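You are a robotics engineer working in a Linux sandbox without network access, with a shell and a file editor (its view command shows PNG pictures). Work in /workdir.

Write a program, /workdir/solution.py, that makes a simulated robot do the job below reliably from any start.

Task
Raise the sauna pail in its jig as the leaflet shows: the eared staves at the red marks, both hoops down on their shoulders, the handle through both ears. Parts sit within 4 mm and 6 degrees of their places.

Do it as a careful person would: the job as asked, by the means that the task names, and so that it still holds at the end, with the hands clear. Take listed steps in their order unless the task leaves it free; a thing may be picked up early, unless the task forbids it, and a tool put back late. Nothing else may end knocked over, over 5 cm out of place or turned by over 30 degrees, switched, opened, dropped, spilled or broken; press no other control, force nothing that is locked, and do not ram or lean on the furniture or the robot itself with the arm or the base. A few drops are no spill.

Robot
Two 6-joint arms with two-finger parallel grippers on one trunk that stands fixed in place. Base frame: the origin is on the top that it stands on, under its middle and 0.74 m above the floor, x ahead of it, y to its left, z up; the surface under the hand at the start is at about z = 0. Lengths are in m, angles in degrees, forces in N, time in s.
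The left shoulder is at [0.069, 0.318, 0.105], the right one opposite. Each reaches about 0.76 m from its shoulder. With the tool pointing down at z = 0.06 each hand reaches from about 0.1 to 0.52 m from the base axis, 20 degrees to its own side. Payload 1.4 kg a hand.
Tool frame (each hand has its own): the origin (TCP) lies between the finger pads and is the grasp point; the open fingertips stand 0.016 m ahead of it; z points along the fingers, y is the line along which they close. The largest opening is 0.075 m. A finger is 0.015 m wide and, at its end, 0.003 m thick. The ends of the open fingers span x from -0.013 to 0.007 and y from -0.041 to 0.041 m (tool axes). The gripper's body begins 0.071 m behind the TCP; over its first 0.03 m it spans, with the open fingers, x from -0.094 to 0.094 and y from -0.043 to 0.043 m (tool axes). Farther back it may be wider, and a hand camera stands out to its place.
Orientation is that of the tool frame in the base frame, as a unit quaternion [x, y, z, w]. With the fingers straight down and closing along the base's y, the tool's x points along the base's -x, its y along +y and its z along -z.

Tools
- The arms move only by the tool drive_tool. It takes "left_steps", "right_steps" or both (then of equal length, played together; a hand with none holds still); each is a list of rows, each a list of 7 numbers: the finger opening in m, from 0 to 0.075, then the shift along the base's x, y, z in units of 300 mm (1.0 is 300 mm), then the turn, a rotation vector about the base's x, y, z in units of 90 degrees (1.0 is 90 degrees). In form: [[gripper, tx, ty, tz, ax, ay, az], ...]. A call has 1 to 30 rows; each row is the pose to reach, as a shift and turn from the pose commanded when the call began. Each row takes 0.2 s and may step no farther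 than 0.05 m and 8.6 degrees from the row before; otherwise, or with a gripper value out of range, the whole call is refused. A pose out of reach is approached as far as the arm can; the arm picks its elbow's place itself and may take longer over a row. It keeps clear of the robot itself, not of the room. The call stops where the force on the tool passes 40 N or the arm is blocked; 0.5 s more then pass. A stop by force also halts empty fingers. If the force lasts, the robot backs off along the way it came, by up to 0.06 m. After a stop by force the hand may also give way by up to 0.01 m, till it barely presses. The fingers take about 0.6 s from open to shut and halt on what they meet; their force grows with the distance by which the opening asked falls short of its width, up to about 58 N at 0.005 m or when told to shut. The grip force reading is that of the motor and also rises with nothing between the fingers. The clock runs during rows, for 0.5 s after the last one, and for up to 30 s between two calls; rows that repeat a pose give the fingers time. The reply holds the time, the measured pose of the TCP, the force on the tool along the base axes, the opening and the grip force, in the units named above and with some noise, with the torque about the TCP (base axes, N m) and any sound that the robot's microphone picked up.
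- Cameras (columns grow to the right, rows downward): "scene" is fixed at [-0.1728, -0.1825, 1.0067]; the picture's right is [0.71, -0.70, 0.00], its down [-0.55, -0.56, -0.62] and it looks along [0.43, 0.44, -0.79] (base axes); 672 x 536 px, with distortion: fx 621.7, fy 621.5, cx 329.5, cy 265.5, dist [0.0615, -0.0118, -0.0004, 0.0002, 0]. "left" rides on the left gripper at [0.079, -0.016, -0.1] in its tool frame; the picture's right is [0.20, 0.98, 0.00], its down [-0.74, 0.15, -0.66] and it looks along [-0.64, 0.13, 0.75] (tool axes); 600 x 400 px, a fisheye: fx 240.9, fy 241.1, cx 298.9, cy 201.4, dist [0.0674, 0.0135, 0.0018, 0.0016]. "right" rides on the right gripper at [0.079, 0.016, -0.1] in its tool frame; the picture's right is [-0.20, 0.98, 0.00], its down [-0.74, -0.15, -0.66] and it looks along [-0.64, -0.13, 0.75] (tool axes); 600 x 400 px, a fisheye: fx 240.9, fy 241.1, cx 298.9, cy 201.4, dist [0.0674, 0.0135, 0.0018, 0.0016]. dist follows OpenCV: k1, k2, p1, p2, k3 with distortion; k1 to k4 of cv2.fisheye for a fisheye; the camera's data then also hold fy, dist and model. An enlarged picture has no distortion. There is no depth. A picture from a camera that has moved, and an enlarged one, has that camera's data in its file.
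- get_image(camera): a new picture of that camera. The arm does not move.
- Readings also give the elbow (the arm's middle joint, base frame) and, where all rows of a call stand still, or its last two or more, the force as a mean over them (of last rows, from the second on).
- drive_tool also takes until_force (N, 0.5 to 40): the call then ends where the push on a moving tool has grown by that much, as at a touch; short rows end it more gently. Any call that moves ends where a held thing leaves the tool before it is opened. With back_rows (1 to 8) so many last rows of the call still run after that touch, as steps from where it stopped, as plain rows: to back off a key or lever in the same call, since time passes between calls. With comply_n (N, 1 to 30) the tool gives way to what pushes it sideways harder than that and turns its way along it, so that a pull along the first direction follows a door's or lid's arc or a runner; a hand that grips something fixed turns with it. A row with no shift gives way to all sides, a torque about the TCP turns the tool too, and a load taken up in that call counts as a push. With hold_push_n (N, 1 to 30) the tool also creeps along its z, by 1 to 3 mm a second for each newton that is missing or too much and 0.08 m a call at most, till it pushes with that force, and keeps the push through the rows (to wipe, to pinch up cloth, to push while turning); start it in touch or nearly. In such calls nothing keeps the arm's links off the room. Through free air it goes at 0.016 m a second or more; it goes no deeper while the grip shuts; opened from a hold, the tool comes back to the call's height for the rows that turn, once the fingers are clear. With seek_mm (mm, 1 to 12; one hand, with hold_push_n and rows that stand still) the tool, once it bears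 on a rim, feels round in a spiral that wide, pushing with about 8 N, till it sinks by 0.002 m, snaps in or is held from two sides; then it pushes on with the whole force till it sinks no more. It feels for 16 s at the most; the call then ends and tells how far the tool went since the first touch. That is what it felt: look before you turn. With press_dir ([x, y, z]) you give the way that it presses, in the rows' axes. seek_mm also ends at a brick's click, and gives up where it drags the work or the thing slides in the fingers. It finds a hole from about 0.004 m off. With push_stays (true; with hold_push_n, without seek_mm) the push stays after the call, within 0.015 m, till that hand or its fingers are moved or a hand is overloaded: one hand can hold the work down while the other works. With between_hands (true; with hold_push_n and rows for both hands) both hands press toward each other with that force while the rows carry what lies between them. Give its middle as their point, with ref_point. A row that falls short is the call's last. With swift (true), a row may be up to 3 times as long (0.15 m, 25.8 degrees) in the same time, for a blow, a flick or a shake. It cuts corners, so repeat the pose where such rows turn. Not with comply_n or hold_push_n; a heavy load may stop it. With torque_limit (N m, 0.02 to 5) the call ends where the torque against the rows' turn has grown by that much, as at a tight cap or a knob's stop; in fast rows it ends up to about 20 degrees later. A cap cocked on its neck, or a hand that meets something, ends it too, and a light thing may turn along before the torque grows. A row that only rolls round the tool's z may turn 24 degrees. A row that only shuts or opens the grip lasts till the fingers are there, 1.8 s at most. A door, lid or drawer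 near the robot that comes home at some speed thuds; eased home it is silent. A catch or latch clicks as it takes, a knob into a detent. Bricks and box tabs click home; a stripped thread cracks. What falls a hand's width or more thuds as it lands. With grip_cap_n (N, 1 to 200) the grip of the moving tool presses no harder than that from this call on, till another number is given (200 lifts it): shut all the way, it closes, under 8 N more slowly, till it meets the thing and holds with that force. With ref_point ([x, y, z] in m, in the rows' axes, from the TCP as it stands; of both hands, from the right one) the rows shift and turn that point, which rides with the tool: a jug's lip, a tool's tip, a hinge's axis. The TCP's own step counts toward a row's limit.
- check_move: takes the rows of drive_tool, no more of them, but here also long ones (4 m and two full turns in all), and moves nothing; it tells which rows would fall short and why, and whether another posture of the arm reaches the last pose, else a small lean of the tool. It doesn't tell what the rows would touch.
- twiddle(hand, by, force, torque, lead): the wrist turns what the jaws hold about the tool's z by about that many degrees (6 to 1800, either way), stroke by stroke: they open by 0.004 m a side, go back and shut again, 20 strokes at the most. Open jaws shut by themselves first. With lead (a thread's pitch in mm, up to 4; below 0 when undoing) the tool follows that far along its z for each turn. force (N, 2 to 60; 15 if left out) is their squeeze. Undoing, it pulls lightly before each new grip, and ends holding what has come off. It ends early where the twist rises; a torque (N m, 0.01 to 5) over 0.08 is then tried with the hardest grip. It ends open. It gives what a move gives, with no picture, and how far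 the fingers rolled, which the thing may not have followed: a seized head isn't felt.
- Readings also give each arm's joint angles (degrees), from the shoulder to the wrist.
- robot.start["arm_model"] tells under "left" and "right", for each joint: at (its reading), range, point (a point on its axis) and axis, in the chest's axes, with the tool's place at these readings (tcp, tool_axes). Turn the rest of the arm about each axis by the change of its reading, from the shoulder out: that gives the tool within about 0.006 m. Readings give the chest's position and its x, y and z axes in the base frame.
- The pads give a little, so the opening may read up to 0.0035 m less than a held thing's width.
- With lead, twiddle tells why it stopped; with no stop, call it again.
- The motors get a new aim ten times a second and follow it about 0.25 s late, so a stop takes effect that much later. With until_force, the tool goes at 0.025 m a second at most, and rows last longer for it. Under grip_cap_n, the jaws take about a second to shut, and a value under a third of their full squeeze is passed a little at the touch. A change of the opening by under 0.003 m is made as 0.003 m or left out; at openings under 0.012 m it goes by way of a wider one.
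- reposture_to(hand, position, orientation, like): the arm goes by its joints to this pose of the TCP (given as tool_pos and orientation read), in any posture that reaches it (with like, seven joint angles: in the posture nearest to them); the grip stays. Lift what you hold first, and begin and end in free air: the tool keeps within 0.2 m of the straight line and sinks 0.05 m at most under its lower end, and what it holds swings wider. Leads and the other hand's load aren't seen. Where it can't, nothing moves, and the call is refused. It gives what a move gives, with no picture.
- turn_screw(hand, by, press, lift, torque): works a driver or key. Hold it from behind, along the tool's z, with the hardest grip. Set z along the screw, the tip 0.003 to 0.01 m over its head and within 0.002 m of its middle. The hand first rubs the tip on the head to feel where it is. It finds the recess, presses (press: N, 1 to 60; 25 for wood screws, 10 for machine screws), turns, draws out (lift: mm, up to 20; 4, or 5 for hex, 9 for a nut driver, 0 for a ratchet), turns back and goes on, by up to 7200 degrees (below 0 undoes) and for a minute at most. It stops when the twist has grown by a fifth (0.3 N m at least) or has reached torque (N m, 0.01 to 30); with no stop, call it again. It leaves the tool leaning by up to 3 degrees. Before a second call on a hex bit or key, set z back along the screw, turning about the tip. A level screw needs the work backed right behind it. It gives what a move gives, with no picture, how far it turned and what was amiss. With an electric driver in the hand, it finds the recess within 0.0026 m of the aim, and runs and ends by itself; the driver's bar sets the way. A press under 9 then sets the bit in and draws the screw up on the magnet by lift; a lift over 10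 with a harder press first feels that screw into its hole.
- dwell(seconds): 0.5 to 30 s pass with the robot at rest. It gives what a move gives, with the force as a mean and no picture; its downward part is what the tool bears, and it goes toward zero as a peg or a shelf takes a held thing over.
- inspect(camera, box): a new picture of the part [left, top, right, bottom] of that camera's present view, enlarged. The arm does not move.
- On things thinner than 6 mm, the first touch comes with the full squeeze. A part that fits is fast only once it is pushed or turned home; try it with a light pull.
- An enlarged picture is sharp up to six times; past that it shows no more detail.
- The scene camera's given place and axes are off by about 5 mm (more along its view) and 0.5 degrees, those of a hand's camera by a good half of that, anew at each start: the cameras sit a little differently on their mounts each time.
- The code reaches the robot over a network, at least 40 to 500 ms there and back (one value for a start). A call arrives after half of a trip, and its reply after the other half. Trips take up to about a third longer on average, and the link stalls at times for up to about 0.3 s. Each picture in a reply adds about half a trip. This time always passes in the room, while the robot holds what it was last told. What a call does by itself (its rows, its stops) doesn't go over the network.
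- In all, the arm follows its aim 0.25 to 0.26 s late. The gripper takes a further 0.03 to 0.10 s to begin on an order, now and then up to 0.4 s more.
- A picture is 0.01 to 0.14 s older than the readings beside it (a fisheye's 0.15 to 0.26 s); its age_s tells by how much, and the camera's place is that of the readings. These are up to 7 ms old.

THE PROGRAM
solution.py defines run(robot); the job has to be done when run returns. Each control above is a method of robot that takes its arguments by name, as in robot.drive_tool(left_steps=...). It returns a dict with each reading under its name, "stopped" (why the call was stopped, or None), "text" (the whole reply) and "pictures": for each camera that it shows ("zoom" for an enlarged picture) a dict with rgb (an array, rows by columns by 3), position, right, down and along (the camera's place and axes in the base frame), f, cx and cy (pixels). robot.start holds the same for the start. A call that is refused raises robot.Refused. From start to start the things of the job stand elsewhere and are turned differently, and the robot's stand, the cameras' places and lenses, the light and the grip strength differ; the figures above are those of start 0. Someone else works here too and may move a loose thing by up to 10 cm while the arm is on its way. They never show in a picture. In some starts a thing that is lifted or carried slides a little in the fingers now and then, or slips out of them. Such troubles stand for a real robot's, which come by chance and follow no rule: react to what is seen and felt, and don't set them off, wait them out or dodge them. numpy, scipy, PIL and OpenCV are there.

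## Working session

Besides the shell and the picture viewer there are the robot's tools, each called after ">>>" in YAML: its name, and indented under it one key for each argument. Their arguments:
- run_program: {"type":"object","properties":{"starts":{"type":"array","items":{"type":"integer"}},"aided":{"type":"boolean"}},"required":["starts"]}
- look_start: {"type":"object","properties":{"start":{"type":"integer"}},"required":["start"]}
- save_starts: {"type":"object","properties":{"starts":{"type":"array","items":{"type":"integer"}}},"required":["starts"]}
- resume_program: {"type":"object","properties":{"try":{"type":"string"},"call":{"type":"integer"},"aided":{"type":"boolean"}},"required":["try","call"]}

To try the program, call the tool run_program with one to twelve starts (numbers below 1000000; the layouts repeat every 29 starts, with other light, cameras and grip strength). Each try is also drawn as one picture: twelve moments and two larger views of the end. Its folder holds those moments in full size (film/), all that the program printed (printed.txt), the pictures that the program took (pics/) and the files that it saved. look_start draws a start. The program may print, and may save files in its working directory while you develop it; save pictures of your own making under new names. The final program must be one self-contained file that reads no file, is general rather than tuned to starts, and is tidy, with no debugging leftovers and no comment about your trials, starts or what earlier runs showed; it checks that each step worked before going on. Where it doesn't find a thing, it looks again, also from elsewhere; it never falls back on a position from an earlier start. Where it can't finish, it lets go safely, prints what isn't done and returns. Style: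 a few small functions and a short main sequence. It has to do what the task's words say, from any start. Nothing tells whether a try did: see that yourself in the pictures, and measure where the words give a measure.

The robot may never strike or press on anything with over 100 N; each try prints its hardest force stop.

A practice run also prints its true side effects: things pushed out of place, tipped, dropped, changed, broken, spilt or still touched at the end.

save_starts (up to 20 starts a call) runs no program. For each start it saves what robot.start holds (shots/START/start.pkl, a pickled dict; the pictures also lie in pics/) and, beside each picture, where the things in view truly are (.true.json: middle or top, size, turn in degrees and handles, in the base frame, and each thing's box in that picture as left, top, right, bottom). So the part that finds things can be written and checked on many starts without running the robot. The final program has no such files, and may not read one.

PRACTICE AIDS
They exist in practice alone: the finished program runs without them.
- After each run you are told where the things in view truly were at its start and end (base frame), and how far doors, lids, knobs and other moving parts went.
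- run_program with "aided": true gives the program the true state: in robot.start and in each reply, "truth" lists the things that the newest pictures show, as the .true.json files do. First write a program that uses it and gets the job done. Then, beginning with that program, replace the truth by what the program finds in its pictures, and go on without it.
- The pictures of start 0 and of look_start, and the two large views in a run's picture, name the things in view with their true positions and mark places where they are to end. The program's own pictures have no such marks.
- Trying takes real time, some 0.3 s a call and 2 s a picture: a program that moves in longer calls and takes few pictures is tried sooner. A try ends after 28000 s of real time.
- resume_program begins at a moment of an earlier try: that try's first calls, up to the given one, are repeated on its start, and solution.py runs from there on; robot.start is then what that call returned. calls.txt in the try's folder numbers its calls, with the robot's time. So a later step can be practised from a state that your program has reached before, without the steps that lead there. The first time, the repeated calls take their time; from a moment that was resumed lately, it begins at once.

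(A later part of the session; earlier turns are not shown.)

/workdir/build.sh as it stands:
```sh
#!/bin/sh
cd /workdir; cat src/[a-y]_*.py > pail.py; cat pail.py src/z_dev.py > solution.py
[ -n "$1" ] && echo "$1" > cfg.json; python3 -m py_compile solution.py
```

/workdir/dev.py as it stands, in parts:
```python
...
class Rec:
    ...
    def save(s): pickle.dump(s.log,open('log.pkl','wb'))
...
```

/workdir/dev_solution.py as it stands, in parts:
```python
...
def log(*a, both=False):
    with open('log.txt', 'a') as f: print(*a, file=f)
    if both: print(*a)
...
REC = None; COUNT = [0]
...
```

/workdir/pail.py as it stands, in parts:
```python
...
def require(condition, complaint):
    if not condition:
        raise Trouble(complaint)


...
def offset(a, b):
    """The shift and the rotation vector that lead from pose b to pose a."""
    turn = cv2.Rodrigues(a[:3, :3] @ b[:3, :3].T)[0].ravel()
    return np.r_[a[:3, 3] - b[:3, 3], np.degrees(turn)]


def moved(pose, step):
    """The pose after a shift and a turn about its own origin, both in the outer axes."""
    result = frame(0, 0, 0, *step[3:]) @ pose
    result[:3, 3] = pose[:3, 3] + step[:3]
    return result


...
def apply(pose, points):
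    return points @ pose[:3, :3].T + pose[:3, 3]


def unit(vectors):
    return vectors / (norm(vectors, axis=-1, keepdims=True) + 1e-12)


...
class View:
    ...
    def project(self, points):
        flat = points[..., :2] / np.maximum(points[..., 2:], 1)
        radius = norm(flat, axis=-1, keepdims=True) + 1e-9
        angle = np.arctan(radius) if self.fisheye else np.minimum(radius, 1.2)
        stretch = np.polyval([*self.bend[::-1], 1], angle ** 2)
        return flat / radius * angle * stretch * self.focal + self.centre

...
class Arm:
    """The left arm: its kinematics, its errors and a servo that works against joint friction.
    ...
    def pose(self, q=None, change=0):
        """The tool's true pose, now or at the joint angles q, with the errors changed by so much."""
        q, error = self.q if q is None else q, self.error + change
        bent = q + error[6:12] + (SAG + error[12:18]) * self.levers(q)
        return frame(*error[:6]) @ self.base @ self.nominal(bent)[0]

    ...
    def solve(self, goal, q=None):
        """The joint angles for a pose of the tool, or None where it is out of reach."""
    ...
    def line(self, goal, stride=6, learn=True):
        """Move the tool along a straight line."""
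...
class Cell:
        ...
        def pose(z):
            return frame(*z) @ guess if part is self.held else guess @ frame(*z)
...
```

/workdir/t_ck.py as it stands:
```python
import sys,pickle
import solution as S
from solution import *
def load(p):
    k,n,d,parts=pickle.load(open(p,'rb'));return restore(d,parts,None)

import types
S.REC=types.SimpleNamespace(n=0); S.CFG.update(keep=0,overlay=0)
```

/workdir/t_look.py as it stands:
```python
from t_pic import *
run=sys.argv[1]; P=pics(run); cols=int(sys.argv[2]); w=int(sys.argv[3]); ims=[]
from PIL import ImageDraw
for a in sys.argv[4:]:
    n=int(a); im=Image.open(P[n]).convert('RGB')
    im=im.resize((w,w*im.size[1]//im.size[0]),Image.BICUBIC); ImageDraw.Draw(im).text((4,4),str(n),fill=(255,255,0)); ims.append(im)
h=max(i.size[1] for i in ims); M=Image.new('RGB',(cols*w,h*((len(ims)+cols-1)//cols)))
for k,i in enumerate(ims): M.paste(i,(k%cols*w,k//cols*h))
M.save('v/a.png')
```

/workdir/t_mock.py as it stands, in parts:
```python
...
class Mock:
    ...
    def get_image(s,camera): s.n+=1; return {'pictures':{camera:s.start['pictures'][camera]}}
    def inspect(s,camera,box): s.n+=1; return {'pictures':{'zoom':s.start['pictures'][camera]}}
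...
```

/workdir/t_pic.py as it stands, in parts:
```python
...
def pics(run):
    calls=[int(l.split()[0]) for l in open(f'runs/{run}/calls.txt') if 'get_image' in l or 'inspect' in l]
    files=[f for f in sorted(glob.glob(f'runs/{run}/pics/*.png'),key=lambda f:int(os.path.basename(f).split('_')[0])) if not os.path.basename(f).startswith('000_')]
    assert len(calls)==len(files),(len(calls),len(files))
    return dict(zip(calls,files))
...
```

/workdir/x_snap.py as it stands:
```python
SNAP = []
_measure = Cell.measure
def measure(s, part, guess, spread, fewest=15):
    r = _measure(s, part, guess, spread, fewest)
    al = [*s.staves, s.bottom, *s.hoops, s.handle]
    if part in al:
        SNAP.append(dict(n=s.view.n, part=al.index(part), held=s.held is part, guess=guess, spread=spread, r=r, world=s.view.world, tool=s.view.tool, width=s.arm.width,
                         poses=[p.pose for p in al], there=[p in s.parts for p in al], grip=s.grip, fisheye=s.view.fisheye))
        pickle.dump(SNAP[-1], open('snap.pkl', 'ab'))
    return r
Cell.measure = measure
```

View /workdir/v/a.png

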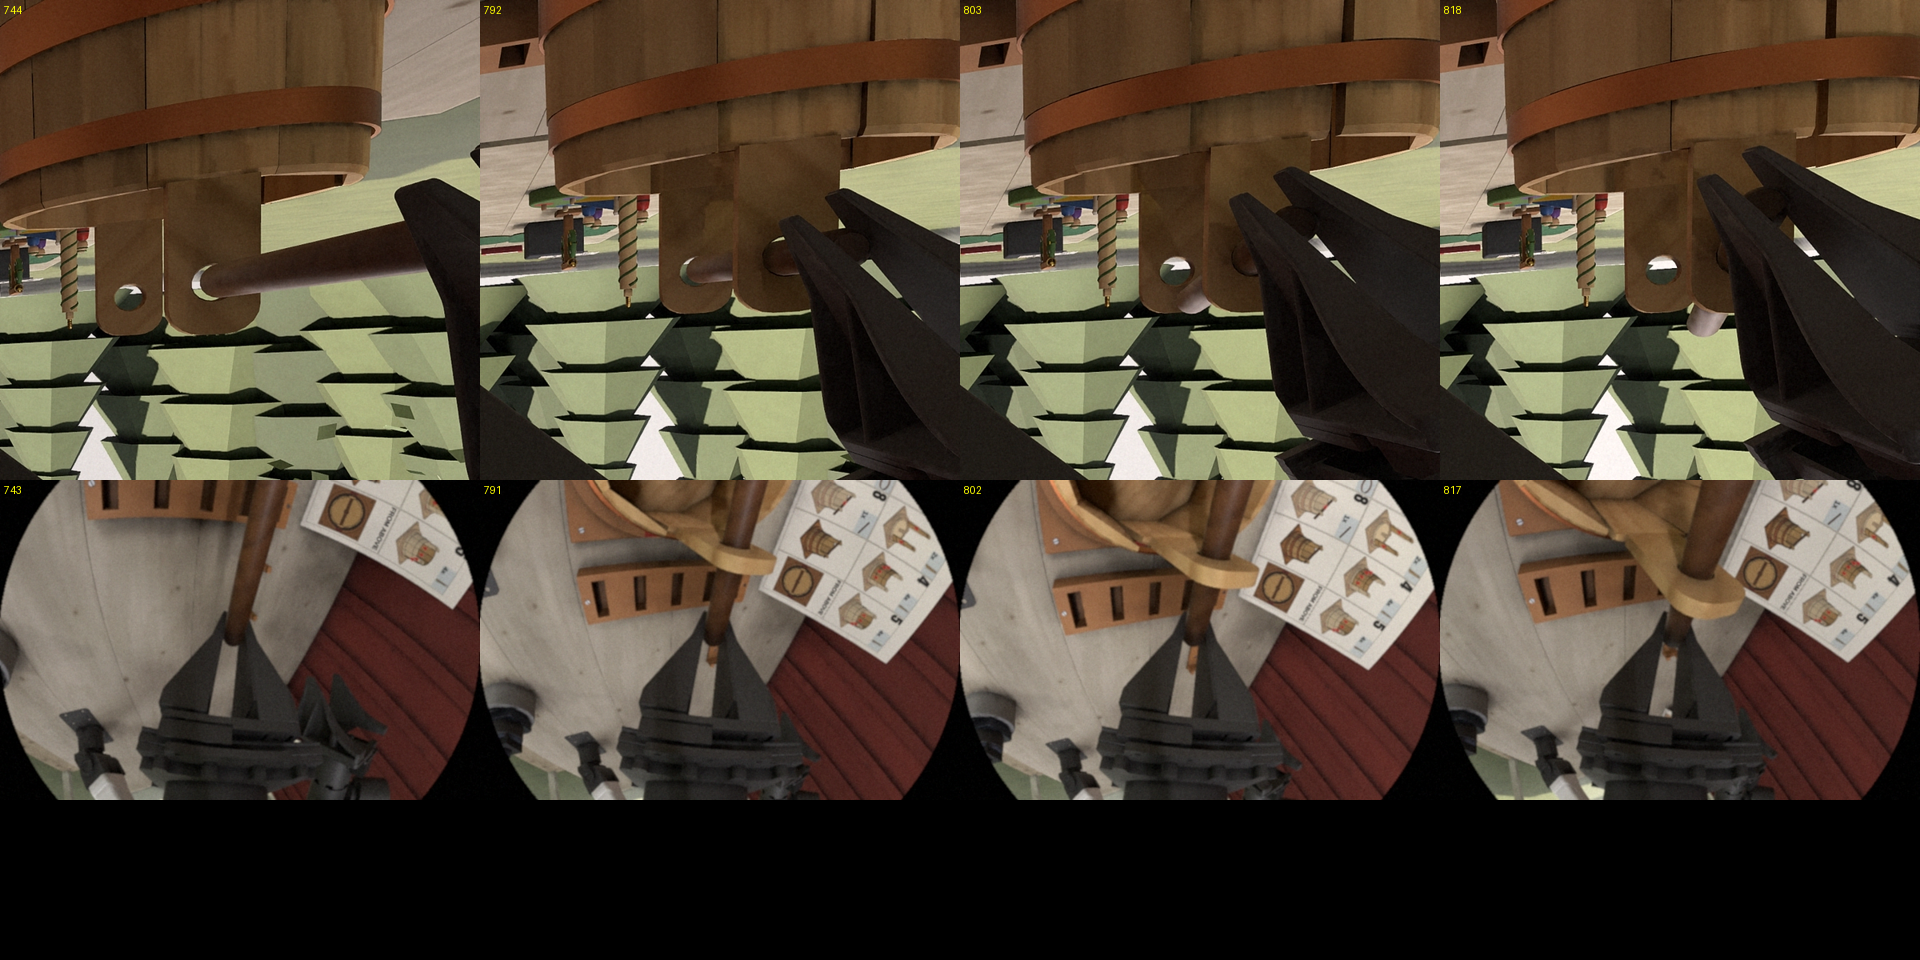

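```bash
cd /workdir; python3 - <<'E'
from t_pic import *
P=pics('040_start18')
a=[Image.open(P[n]).convert('RGB').crop((230,60,380,260)).resize((450,600),Image.BICUBIC) for n in (731,743,791,802)]
z=Image.open(P[792]).convert('RGB'); print(z.size); w,h=z.size
z=np.array(z.crop((int(w*.3),int(h*.3),int(w*.95),int(h*.72))).resize((1240,800),Image.BICUBIC)).astype(float); z=(255*(z/255)**.5).astype(np.uint8)
M=Image.new('RGB',(1800,1400))
for k,i in enumerate(a): M.paste(i,(450*k,0))
M.paste(Image.fromarray(z),(0,600)); M.save('v/a.png')
E
grep -h -A22 "right\|handle" /dev/null; for s in 54 55 58; do sed -n '/== 17 /,/== 18 /p' runs/037_start$s/log.txt | grep -E "handle|near|eared" | tail -22 | cut -c1-110; echo; done
```

```text
(600, 600)
   [598] handle 0.96 n164 [-0.01  0.03 -0.39  0.   -0.08  0.28]
   [598] handle 0.96 n164 [-0.01  0.01 -0.4   0.   -0.08  0.28]
   [598] eared stave 0.81 n93 [-0.   -0.03 -0.09  0.04  0.    0.  ]
   near False [-0.42 -1.18 -0.58 -0.23  0.29  0.08] 1.3 2
   [600] handle 0.91 n114 [ 0.36 -0.11  0.    0.   -0.   -0.25]
   [601] eared stave 0.67 n129 [-0.    0.   -0.01 -0.18  0.31 -0.01]
   [601] handle 0.93 n165 [-0.02  0.03  0.11 -0.    0.07  0.34]
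   [601] handle 0.93 n165 [-0.02  0.03  0.11 -0.    0.07  0.34]
   [601] eared stave 0.78 n93 [ 0.    0.01  0.06 -0.    0.   -0.05]
   near True [ 0.68 -0.12  0.34 -0.03  0.29 -0.1 ] 1.3 2
   [648] handle 0.85 n100 [-0.13  0.02  0.    0.   -0.   -0.6 ]
   [649] eared stave 0.77 n79 [ 0.   -0.    0.   -0.11  0.26 -0.02]
   [649] handle 0.74 n148 [ 0.36  1.05 -0.23 -0.   -0.23  0.38]
   [649] handle 0.68 n147 [ 0.12  0.46 -0.53 -0.   -0.34  0.6 ]
   [649] eared stave 0.78 n80 [ 0.   -0.04 -0.02 -0.02  0.    0.01]
   near False [ 0.64 -3.18  0.07 -0.21 -0.04  0.03] 1.3 2
   [654] handle 0.88 n99 [-0.17 -1.1   0.    0.   -0.   -0.36]
   [655] eared stave 0.79 n80 [ 0.    0.   -0.   -0.14  0.28 -0.04]
   [655] handle 0.69 n147 [ 0.32  0.96 -0.18 -0.   -0.15  0.41]
   [655] handle 0.69 n147 [ 0.32  0.96 -0.18 -0.   -0.15  0.41]
   [655] eared stave 0.81 n80 [ 0.   -0.   -0.06  0.    0.    0.01]
   near True [ 0.12  0.5  -0.27  0.06 -0.02 -0.  ] 1.3 2

   [612] handle 0.79 n160 [ 0.04 -0.18 -0.07 -0.    0.02  0.11]
   [612] handle 0.79 n160 [ 0.04 -0.18 -0.07 -0.    0.01  0.11]
   [612] eared stave 0.78 n93 [ 0.    0.15 -0.04  0.02  0.   -0.06]
   near False [-0.44  1.69  0.29 -0.13 -0.23  0.11] 1.3 2
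   [616] handle 0.92 n108 [ 0.01  0.18  0.   -0.   -0.   -0.14]
   [617] eared stave 0.56 n156 [ 0.01 -0.    0.01 -0.13  0.12 -0.03]
   [617] handle 0.79 n160 [ 0.03 -0.18 -0.02 -0.    0.01  0.12]
   [617] handle 0.79 n160 [ 0.03 -0.18 -0.01 -0.    0.01  0.11]
   [617] eared stave 0.84 n93 [ 0.01 -0.09  0.12 -0.04  0.   -0.07]
   near True [ 0.29  0.02  0.47 -0.21 -0.31  0.06] 1.3 2
   [663] handle 0.85 n93 [-0.06  0.23  0.   -0.   -0.   -0.28]
   [664] eared stave 0.76 n80 [ 0.01 -0.    0.01 -0.08  0.09 -0.03]
   [664] handle 0.71 n144 [ 0.11  0.3  -0.99  0.   -0.29  0.31]
   [664] handle 0.69 n144 [ 0.13  0.28 -1.   -0.   -0.29  0.32]
   [664] eared stave 0.75 n81 [ 0.01  0.03  0.    0.01  0.01 -0.02]
   near False [ 1.35 -3.86  0.25 -0.24 -0.04 -0.29] 1.3 2
   [667] handle 0.73 n97 [ 0.74 -0.63  0.   -0.   -0.   -0.14]
   [668] eared stave 0.70 n80 [ 0.   -0.    0.01 -0.04  0.09  0.04]
   [668] handle 0.68 n143 [ 0.2   0.51 -0.02  0.   -0.01  0.13]
   [668] handle 0.66 n143 [ 0.2   0.51 -0.02  0.   -0.    0.13]
   [668] eared stave 0.70 n81 [ 0.01  0.05 -0.01  0.02  0.   -0.01]
   near True [ 0.17  0.4   0.18  0.03  0.03 -0.12] 1.3 2

   [609] handle 0.61 n160 [ 0.05  0.01 -0.37 -0.   -0.71  0.6 ]
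   [609] handle 0.61 n160 [ 0.05 -0.03 -0.39 -0.   -0.72  0.61]
   [609] eared stave 0.74 n87 [ 0.   -0.36 -0.21  0.9   0.   -0.04]
   near False [  0.83 -11.08  -0.61  -0.48   0.13   0.66] 1.3 2
   [615] handle 0.88 n116 [ 0.24 -0.19  0.01 -0.   -0.   -0.47]
   [616] eared stave 0.60 n140 [ 0.01 -0.01  0.01 -0.57  0.52 -0.57]
   [616] handle 0.61 n162 [ 0.04 -0.06  0.29 -0.   -0.16  0.52]
   [616] handle 0.61 n162 [ 0.03 -0.04  0.3  -0.   -0.16  0.51]
   [616] eared stave 0.63 n87 [-0.    0.52 -0.53  0.22 -0.   -0.05]
   near True [ 0.31  0.23 -0.95  0.05 -0.28 -0.13] 1.3 2
   [662] handle 0.78 n98 [-0.39  0.11  0.   -0.   -0.   -0.57]
   [663] eared stave 0.56 n73 [ 0.   -0.    0.   -0.57  0.47 -0.55]
   [663] handle 0.55 n140 [ 0.15  0.52 -0.13  0.   -0.25  0.64]
   [663] handle 0.56 n140 [ 0.15  0.52 -0.11  0.   -0.24  0.65]
   [663] eared stave 0.64 n74 [ 0.   -0.76 -0.13 -0.29  0.   -0.07]
   near False [ 1.06 -6.22 -0.2  -0.24 -0.13 -0.37] 1.3 2
   [668] handle 0.82 n101 [-0.03 -0.53  0.   -0.   -0.   -0.6 ]
   [669] eared stave 0.62 n72 [ 0.01 -0.    0.01 -0.49  0.43 -0.4 ]
   [669] handle 0.60 n137 [ 0.14  0.45  0.25 -0.    0.01  0.58]
   [669] handle 0.58 n137 [ 0.1   0.33  0.23 -0.    0.01  0.62]
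   [669] eared stave 0.69 n75 [ 0.01 -0.64 -0.09 -0.24  0.   -0.1 ]
   near True [-0.22  0.18  0.05  0.01  0.49 -0.13] 1.3 2
```

View /workdir/v/a.png

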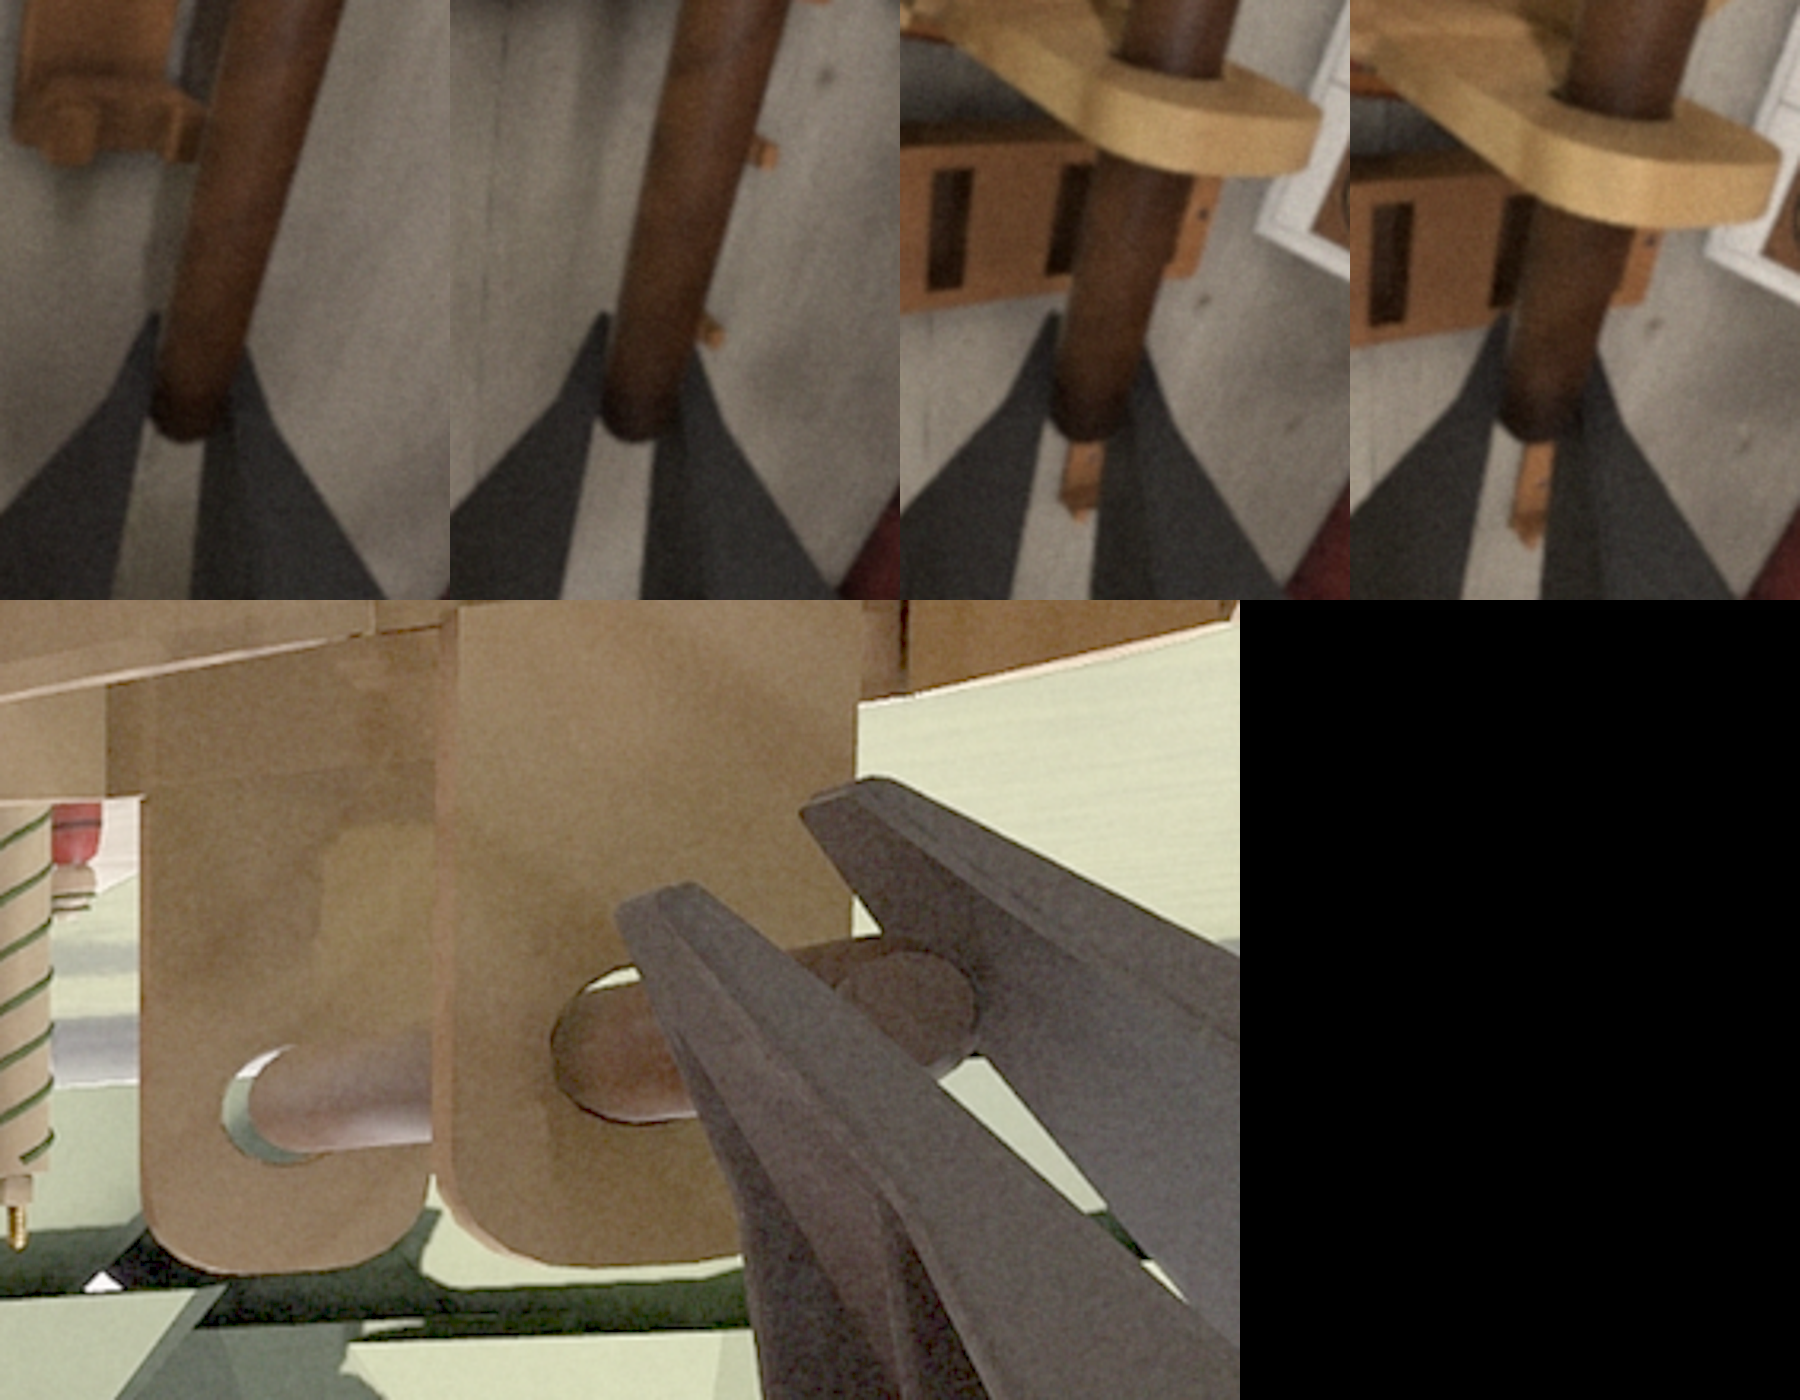

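```bash
cd /workdir; for s in "20 540 625" "42 500 552" "21 16 42"; do set -- $s; echo "== $1"; sed -n $2,$3p runs/040_start$1/calls.txt | awk '{printf "%s:%s ", $1, substr($4,1,2)} END{print ""}'; done; python3 t_look.py 040_start18 4 480 575 583 590 594 621 628 632 668
```

```text
== 20
540:dr 541:dr 542:dr 543:ge 544:dr 545:ge 546:dr 547:ge 548:dr 549:dr 550:dr 551:ge 552:dr 553:dr 554:dr 555:dr 556:dr 557:dr 558:dr 559:dr 560:dr 561:ge 562:dr 563:dr 564:dr 565:dr 566:dr 567:dr 568:dr 569:ge 570:dr 571:dr 572:dr 573:ge 574:dr 575:dr 576:dr 577:dr 578:dr 579:dr 580:dr 581:dr 582:dr 583:dr 584:dr 585:dr 586:dr 587:dr 588:dw 589:dr 590:ge 591:dr 592:dr 593:dr 594:dr 595:dr 596:ge 597:dr 598:dr 599:dr 600:dr 601:dr 602:dr 603:ge 604:dr 605:dr 606:dr 607:ge 608:dr 609:dr 610:dr 611:dr 612:dr 613:dr 614:dr 615:dr 616:dr 617:dr 618:dr 619:dr 620:dr 621:dr 622:dw 623:dr 624:ge 625:dr 
== 42
500:dr 501:dr 502:ge 503:dr 504:dr 505:dr 506:dr 507:dr 508:dr 509:dr 510:ge 511:dr 512:ge 513:dr 514:ge 515:dr 516:dr 517:dr 518:ge 519:dr 520:dr 521:dr 522:dr 523:dr 524:ge 525:dr 526:dr 527:dr 528:dr 529:dr 530:dr 531:ge 532:dr 533:dr 534:dr 535:ge 536:dr 537:dr 538:dr 539:dr 540:dr 541:dr 542:dr 543:dr 544:dr 545:dr 546:dr 547:dr 548:dr 549:dw 550:dr 551:ge 552:dr 
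== 21
16:ge 17:dr 18:dr 19:ge 20:dr 21:dr 22:dr 23:dr 24:dr 25:dr 26:dr 27:dr 28:dr 29:dr 30:dr 31:dr 32:dr 33:dr 34:dr 35:dr 36:dr 37:dr 38:dr 39:dw 40:dr 41:dr 42:ge 
```

View /workdir/v/a.png

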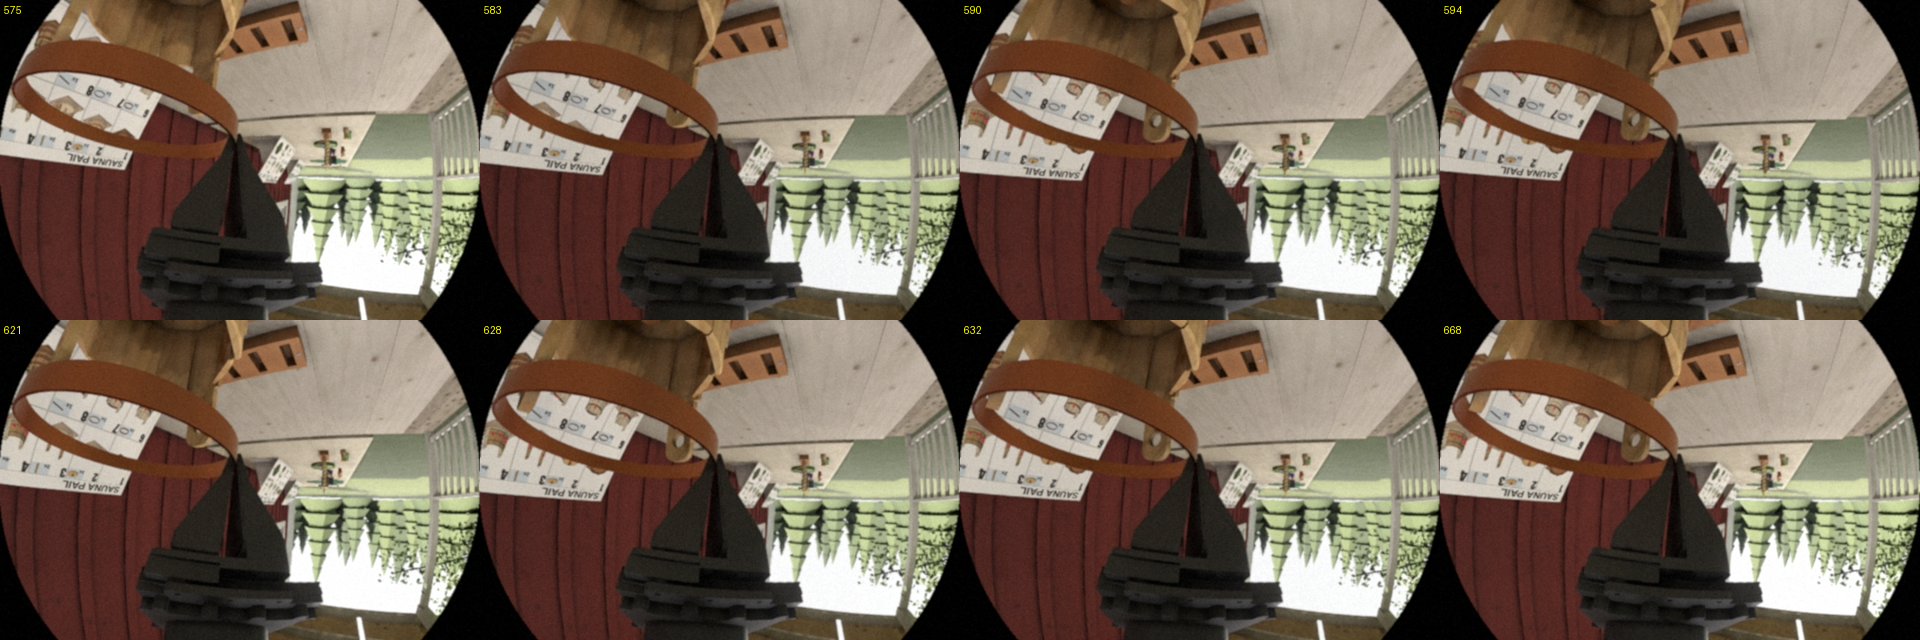

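```bash
cd /workdir; cat x_snap.py > x_glide.py; cat >> x_glide.py <<'E'
def glide(self, goal, point=np.eye(4), stride=3):
    start = self.pose() @ point
    step = offset(goal, start)
    count = int(norm(step[:3]) / stride) + 1
    for i in range(count):
        target = moved(start, step * (i + 1) / count)
        q0 = self.q.copy(); want = self.solve(target @ inv(point), self.q)
        self.line(target @ inv(point), np.inf)
        o = offset(target, self.pose() @ point); lag = o[:3] @ unit(step[:3])
        if norm(o[:3]) > 2: log(f'   glide {REC.n} {i + 1}/{count} lag {lag:.1f}', o, 'want', want - q0, 'got', self.q - q0, 'F', self.force)
        if lag >= stride + 2:
            cell = REC.cell; v = cell.view
            u, w = cell.scene.project(apply(cell.scene.world, np.array([0, 0, 180.]))).astype(int).tolist()
            cell.robot.get_image(camera='left'); cell.robot.inspect(camera='scene', box=[u - 70, w - 70, u + 70, w + 70])
        require(lag < stride + 2, "the way is blocked")
Arm.glide = glide
E
./build.sh '{"keep":0,"extra":"/workdir/x_glide.py"}'
```

```text
(no output)
```

>>> run_program:
  starts: [18,20,42,33]

```text
start 18: the program ran to its end; ended at 1013 s after 695 calls; force stops 0; side effects: none; picture: runs/041_start18/film.png
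truly, at the start (base frame, m): pail bottom middle [0.437, 0.678, 0.025], turned -83.0 degrees; plain stave middle [0.226, 0.52, 0.069], turned -90.0 degrees; plain stave middle [0.278, 0.52, 0.069], turned -90.0 degrees; plain stave middle [0.33, 0.52, 0.069], turned -90.0 degrees; plain stave middle [0.382, 0.52, 0.069], turned -90.0 degrees; eared stave middle [0.434, 0.52, 0.1], turned -90.0 degrees; plain stave middle [0.226, 0.18, 0.069], turned -90.0 degrees; plain stave middle [0.278, 0.18, 0.069], turned -90.0 degrees; plain stave middle [0.33, 0.18, 0.069], turned -90.0 degrees; plain stave middle [0.382, 0.18, 0.069], turned -90.0 degrees; eared stave middle [0.434, 0.18, 0.1], turned -90.0 degrees; broad hoop middle [0.231, 0.695, 0.011], turned -103.0 degrees; narrow hoop middle [0.18, 0.013, 0.007], turned -63.0 degrees; pail handle middle [0.44, 0.025, 0.027], turned -90.0 degrees; new leather middle [0.3, -0.365, 0.008], turned -90.0 degrees; new leather middle [0.25, -0.44, 0.008], turned -90.0 degrees
truly, at the end (base frame, m): pail bottom middle [0.3, 0.35, 0.047], turned -126.0 degrees; plain stave middle [0.257, 0.41, 0.075], turned -144.0 degrees; plain stave middle [0.344, 0.409, 0.075], turned 144.0 degrees; plain stave middle [0.23, 0.373, 0.075], turned -109.0 degrees; plain stave middle [0.37, 0.372, 0.075], turned 108.0 degrees; eared stave middle [0.301, 0.424, 0.106], turned 179.0 degrees; plain stave middle [0.23, 0.327, 0.075], turned -71.0 degrees; plain stave middle [0.257, 0.29, 0.075], turned -36.0 degrees; plain stave middle [0.343, 0.291, 0.075], turned 36.0 degrees; plain stave middle [0.37, 0.327, 0.075], turned 72.0 degrees; eared stave middle [0.3, 0.276, 0.106], turned 0.0 degrees; broad hoop middle [0.3, 0.35, 0.055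], turned -122.0 degrees; narrow hoop middle [0.3, 0.35, 0.111], turned 112.0 degrees; pail handle middle [0.301, 0.349, 0.179], turned -90.0 degrees; new leather middle [0.3, -0.365, 0.008], turned -90.0 degrees; new leather middle [0.25, -0.44, 0.008], turned -90.0 degrees
   SLID at call 183 plain stave [-1.7   0.19  0.29  0.08  0.5  -0.04]
== end: call 695, 2007s cpu 160 0:0 1:1 2:16 3:54 4:93 5:134 6:166 7:198 8:233 9:267 10:302 11:339 12:370 13:403 14:487 15:489 16:565 17:567 18:667

start 20: the program ran to its end; ended at 1259 s after 768 calls; force stops 0; side effects: none; picture: runs/041_start20/film.png
truly, at the start (base frame, m): pail bottom middle [0.525, 0.664, 0.025], turned -75.0 degrees; plain stave middle [0.226, 0.52, 0.069], turned -90.0 degrees; plain stave middle [0.278, 0.52, 0.069], turned -90.0 degrees; plain stave middle [0.33, 0.52, 0.069], turned -90.0 degrees; plain stave middle [0.382, 0.52, 0.069], turned -90.0 degrees; eared stave middle [0.434, 0.52, 0.1], turned -90.0 degrees; plain stave middle [0.226, 0.18, 0.069], turned -90.0 degrees; plain stave middle [0.278, 0.18, 0.069], turned -90.0 degrees; plain stave middle [0.33, 0.18, 0.069], turned -90.0 degrees; plain stave middle [0.382, 0.18, 0.069], turned -90.0 degrees; eared stave middle [0.434, 0.18, 0.1], turned -90.0 degrees; broad hoop middle [0.226, 0.686, 0.011], turned -84.0 degrees; narrow hoop middle [0.289, -0.012, 0.007], turned -100.0 degrees; pail handle middle [0.44, 0.025, 0.027], turned -90.0 degrees; new leather middle [0.3, -0.365, 0.008], turned -90.0 degrees; new leather middle [0.25, -0.44, 0.008], turned -90.0 degrees
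truly, at the end (base frame, m): pail bottom middle [0.3, 0.35, 0.047], turned -126.0 degrees; plain stave middle [0.257, 0.409, 0.075], turned -144.0 degrees; plain stave middle [0.343, 0.409, 0.075], turned 145.0 degrees; plain stave middle [0.23, 0.372, 0.075], turned -108.0 degrees; plain stave middle [0.37, 0.373, 0.075], turned 108.0 degrees; eared stave middle [0.3, 0.424, 0.106], turned 180.0 degrees; plain stave middle [0.231, 0.326, 0.075], turned -71.0 degrees; plain stave middle [0.258, 0.29, 0.075], turned -35.0 degrees; plain stave middle [0.344, 0.291, 0.075], turned 36.0 degrees; plain stave middle [0.37, 0.328, 0.075], turned 72.0 degrees; eared stave middle [0.301, 0.276, 0.106], turned 1.0 degrees; broad hoop middle [0.3, 0.35, 0.055], turned -103.0 degrees; narrow hoop middle [0.3, 0.35, 0.111], turned -31.0 degrees; pail handle middle [0.3, 0.35, 0.179], turned -90.0 degrees; new leather middle [0.3, -0.365, 0.008], turned -90.0 degrees; new leather middle [0.25, -0.44, 0.008], turned -90.0 degrees
   TROUBLE at call 121: the way is blocked
Trouble: the way is blocked
   SLID at call 128 eared stave [ 10.75  -0.04  14.35   0.12 -14.42  -0.1 ]
   SLID at call 132 eared stave [ 4.09 -0.07  6.47 -0.08 -2.13  0.39]
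   SLID at call 250 plain stave [-0.79 -0.18  4.07  0.38  0.07 -0.01]
   SLID at call 276 plain stave [-0.    0.37 -1.84  0.46  1.06 -0.01]
   SLID at call 643 handle [-2.92  0.52  2.99 -0.05  1.13  0.18]
== end: call 768, 2449s cpu 190 0:0 1:1 2:16 3:57 4:94 5:149 6:182 7:223 8:286 9:320 10:358 11:398 12:431 13:464 14:550 15:552 16:621 17:623 18:736

start 42: the program ran to its end; ended at 1099 s after 708 calls; force stops 0; side effects: none; picture: runs/041_start42/film.png
truly, at the start (base frame, m): pail bottom middle [0.43, 0.68, 0.025], turned -90.0 degrees; plain stave middle [0.226, 0.52, 0.069], turned -90.0 degrees; plain stave middle [0.278, 0.52, 0.069], turned -90.0 degrees; plain stave middle [0.33, 0.52, 0.069], turned -90.0 degrees; plain stave middle [0.382, 0.52, 0.069], turned -90.0 degrees; eared stave middle [0.434, 0.52, 0.1], turned -90.0 degrees; plain stave middle [0.226, 0.18, 0.069], turned -90.0 degrees; plain stave middle [0.278, 0.18, 0.069], turned -90.0 degrees; plain stave middle [0.33, 0.18, 0.069], turned -90.0 degrees; plain stave middle [0.382, 0.18, 0.069], turned -90.0 degrees; eared stave middle [0.434, 0.18, 0.1], turned -90.0 degrees; broad hoop middle [0.235, 0.706, 0.011], turned -111.0 degrees; narrow hoop middle [0.306, -0.012, 0.007], turned -77.0 degrees; pail handle middle [0.44, 0.025, 0.027], turned -90.0 degrees; new leather middle [0.3, -0.365, 0.008], turned -90.0 degrees; new leather middle [0.25, -0.44, 0.008], turned -90.0 degrees
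truly, at the end (base frame, m): pail bottom middle [0.3, 0.35, 0.047], turned -90.0 degrees; plain stave middle [0.257, 0.41, 0.075], turned -144.0 degrees; plain stave middle [0.344, 0.409, 0.075], turned 144.0 degrees; plain stave middle [0.23, 0.372, 0.075], turned -108.0 degrees; plain stave middle [0.37, 0.372, 0.075], turned 109.0 degrees; eared stave middle [0.301, 0.424, 0.106], turned -180.0 degrees; plain stave middle [0.231, 0.326, 0.075], turned -72.0 degrees; plain stave middle [0.257, 0.29, 0.075], turned -36.0 degrees; plain stave middle [0.343, 0.29, 0.075], turned 36.0 degrees; plain stave middle [0.37, 0.327, 0.075], turned 72.0 degrees; eared stave middle [0.3, 0.276, 0.106], turned 1.0 degrees; broad hoop middle [0.3, 0.35, 0.055], turned -71.0 degrees; narrow hoop middle [0.3, 0.35, 0.111], turned -37.0 degrees; pail handle middle [0.301, 0.35, 0.179], turned -90.0 degrees; new leather middle [0.3, -0.365, 0.008], turned -90.0 degrees; new leather middle [0.25, -0.44, 0.008], turned -90.0 degrees
   SLID at call 373 plain stave [0.48 0.34 2.32 0.04 1.28 0.37]
== end: call 708, 2133s cpu 154 0:0 1:1 2:16 3:61 4:100 5:137 6:172 7:208 8:242 9:278 10:311 11:346 12:377 13:416 14:504 15:506 16:574 17:576 18:678

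start 33: the program ran to its end; ended at 1480 s after 773 calls; force stops 0; side effects: none; picture: runs/041_start33/film.png
truly, at the start (base frame, m): pail bottom middle [0.512, 0.678, 0.025], turned -106.0 degrees; plain stave middle [0.226, 0.52, 0.069], turned -90.0 degrees; plain stave middle [0.278, 0.52, 0.069], turned -90.0 degrees; plain stave middle [0.33, 0.52, 0.069], turned -90.0 degrees; plain stave middle [0.382, 0.52, 0.069], turned -90.0 degrees; eared stave middle [0.434, 0.52, 0.1], turned -90.0 degrees; plain stave middle [0.226, 0.18, 0.069], turned -90.0 degrees; plain stave middle [0.278, 0.18, 0.069], turned -90.0 degrees; plain stave middle [0.33, 0.18, 0.069], turned -90.0 degrees; plain stave middle [0.382, 0.18, 0.069], turned -90.0 degrees; eared stave middle [0.434, 0.18, 0.1], turned -90.0 degrees; broad hoop middle [0.201, 0.689, 0.011], turned -74.0 degrees; narrow hoop middle [0.227, 0.032, 0.007], turned -96.0 degrees; pail handle middle [0.44, 0.025, 0.027], turned -90.0 degrees; new leather middle [0.3, -0.365, 0.008], turned -90.0 degrees; new leather middle [0.25, -0.44, 0.008], turned -90.0 degrees
truly, at the end (base frame, m): pail bottom middle [0.3, 0.35, 0.047], turned -126.0 degrees; plain stave middle [0.258, 0.41, 0.075], turned -144.0 degrees; plain stave middle [0.344, 0.409, 0.075], turned 144.0 degrees; plain stave middle [0.23, 0.373, 0.075], turned -108.0 degrees; plain stave middle [0.37, 0.372, 0.075], turned 108.0 degrees; eared stave middle [0.301, 0.425, 0.106], turned 180.0 degrees; plain stave middle [0.23, 0.327, 0.075], turned -72.0 degrees; plain stave middle [0.257, 0.291, 0.075], turned -36.0 degrees; plain stave middle [0.343, 0.291, 0.075], turned 36.0 degrees; plain stave middle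 [0.37, 0.327, 0.075], turned 72.0 degrees; eared stave middle [0.3, 0.277, 0.106], turned 0.0 degrees; broad hoop middle [0.3, 0.35, 0.055], turned -109.0 degrees; narrow hoop middle [0.3, 0.351, 0.111], turned 93.0 degrees; pail handle middle [0.3, 0.351, 0.179], turned -91.0 degrees; new leather middle [0.3, -0.365, 0.008], turned -90.0 degrees; new leather middle [0.25, -0.44, 0.008], turned -90.0 degrees
   SLID at call 129 eared stave [-0.91 -0.14 -0.86  0.18  1.22 -0.13]
   SLID at call 164 plain stave [ 2.   -0.08 -3.51  0.11 -1.55 -0.28]
   SLID at call 321 plain stave [-7.3  -0.26  7.    1.54  4.76 -0.4 ]
   SLID at call 358 plain stave [ 0.14  0.2   5.83 -0.93 -0.12  0.3 ]
   SLID at call 362 plain stave [-2.74  0.16 -0.83  0.56  1.    0.45]
   TROUBLE at call 542: the way is blocked
Trouble: the way is blocked
   SLID at call 633 handle [-2.93  0.57  2.76 -0.09  0.39  0.29]
== end: call 773, 2730s cpu 173 0:0 1:1 2:16 3:55 4:97 5:136 6:171 7:208 8:241 9:273 10:308 11:342 12:377 13:411 14:492 15:494 16:608 17:611 18:718
```

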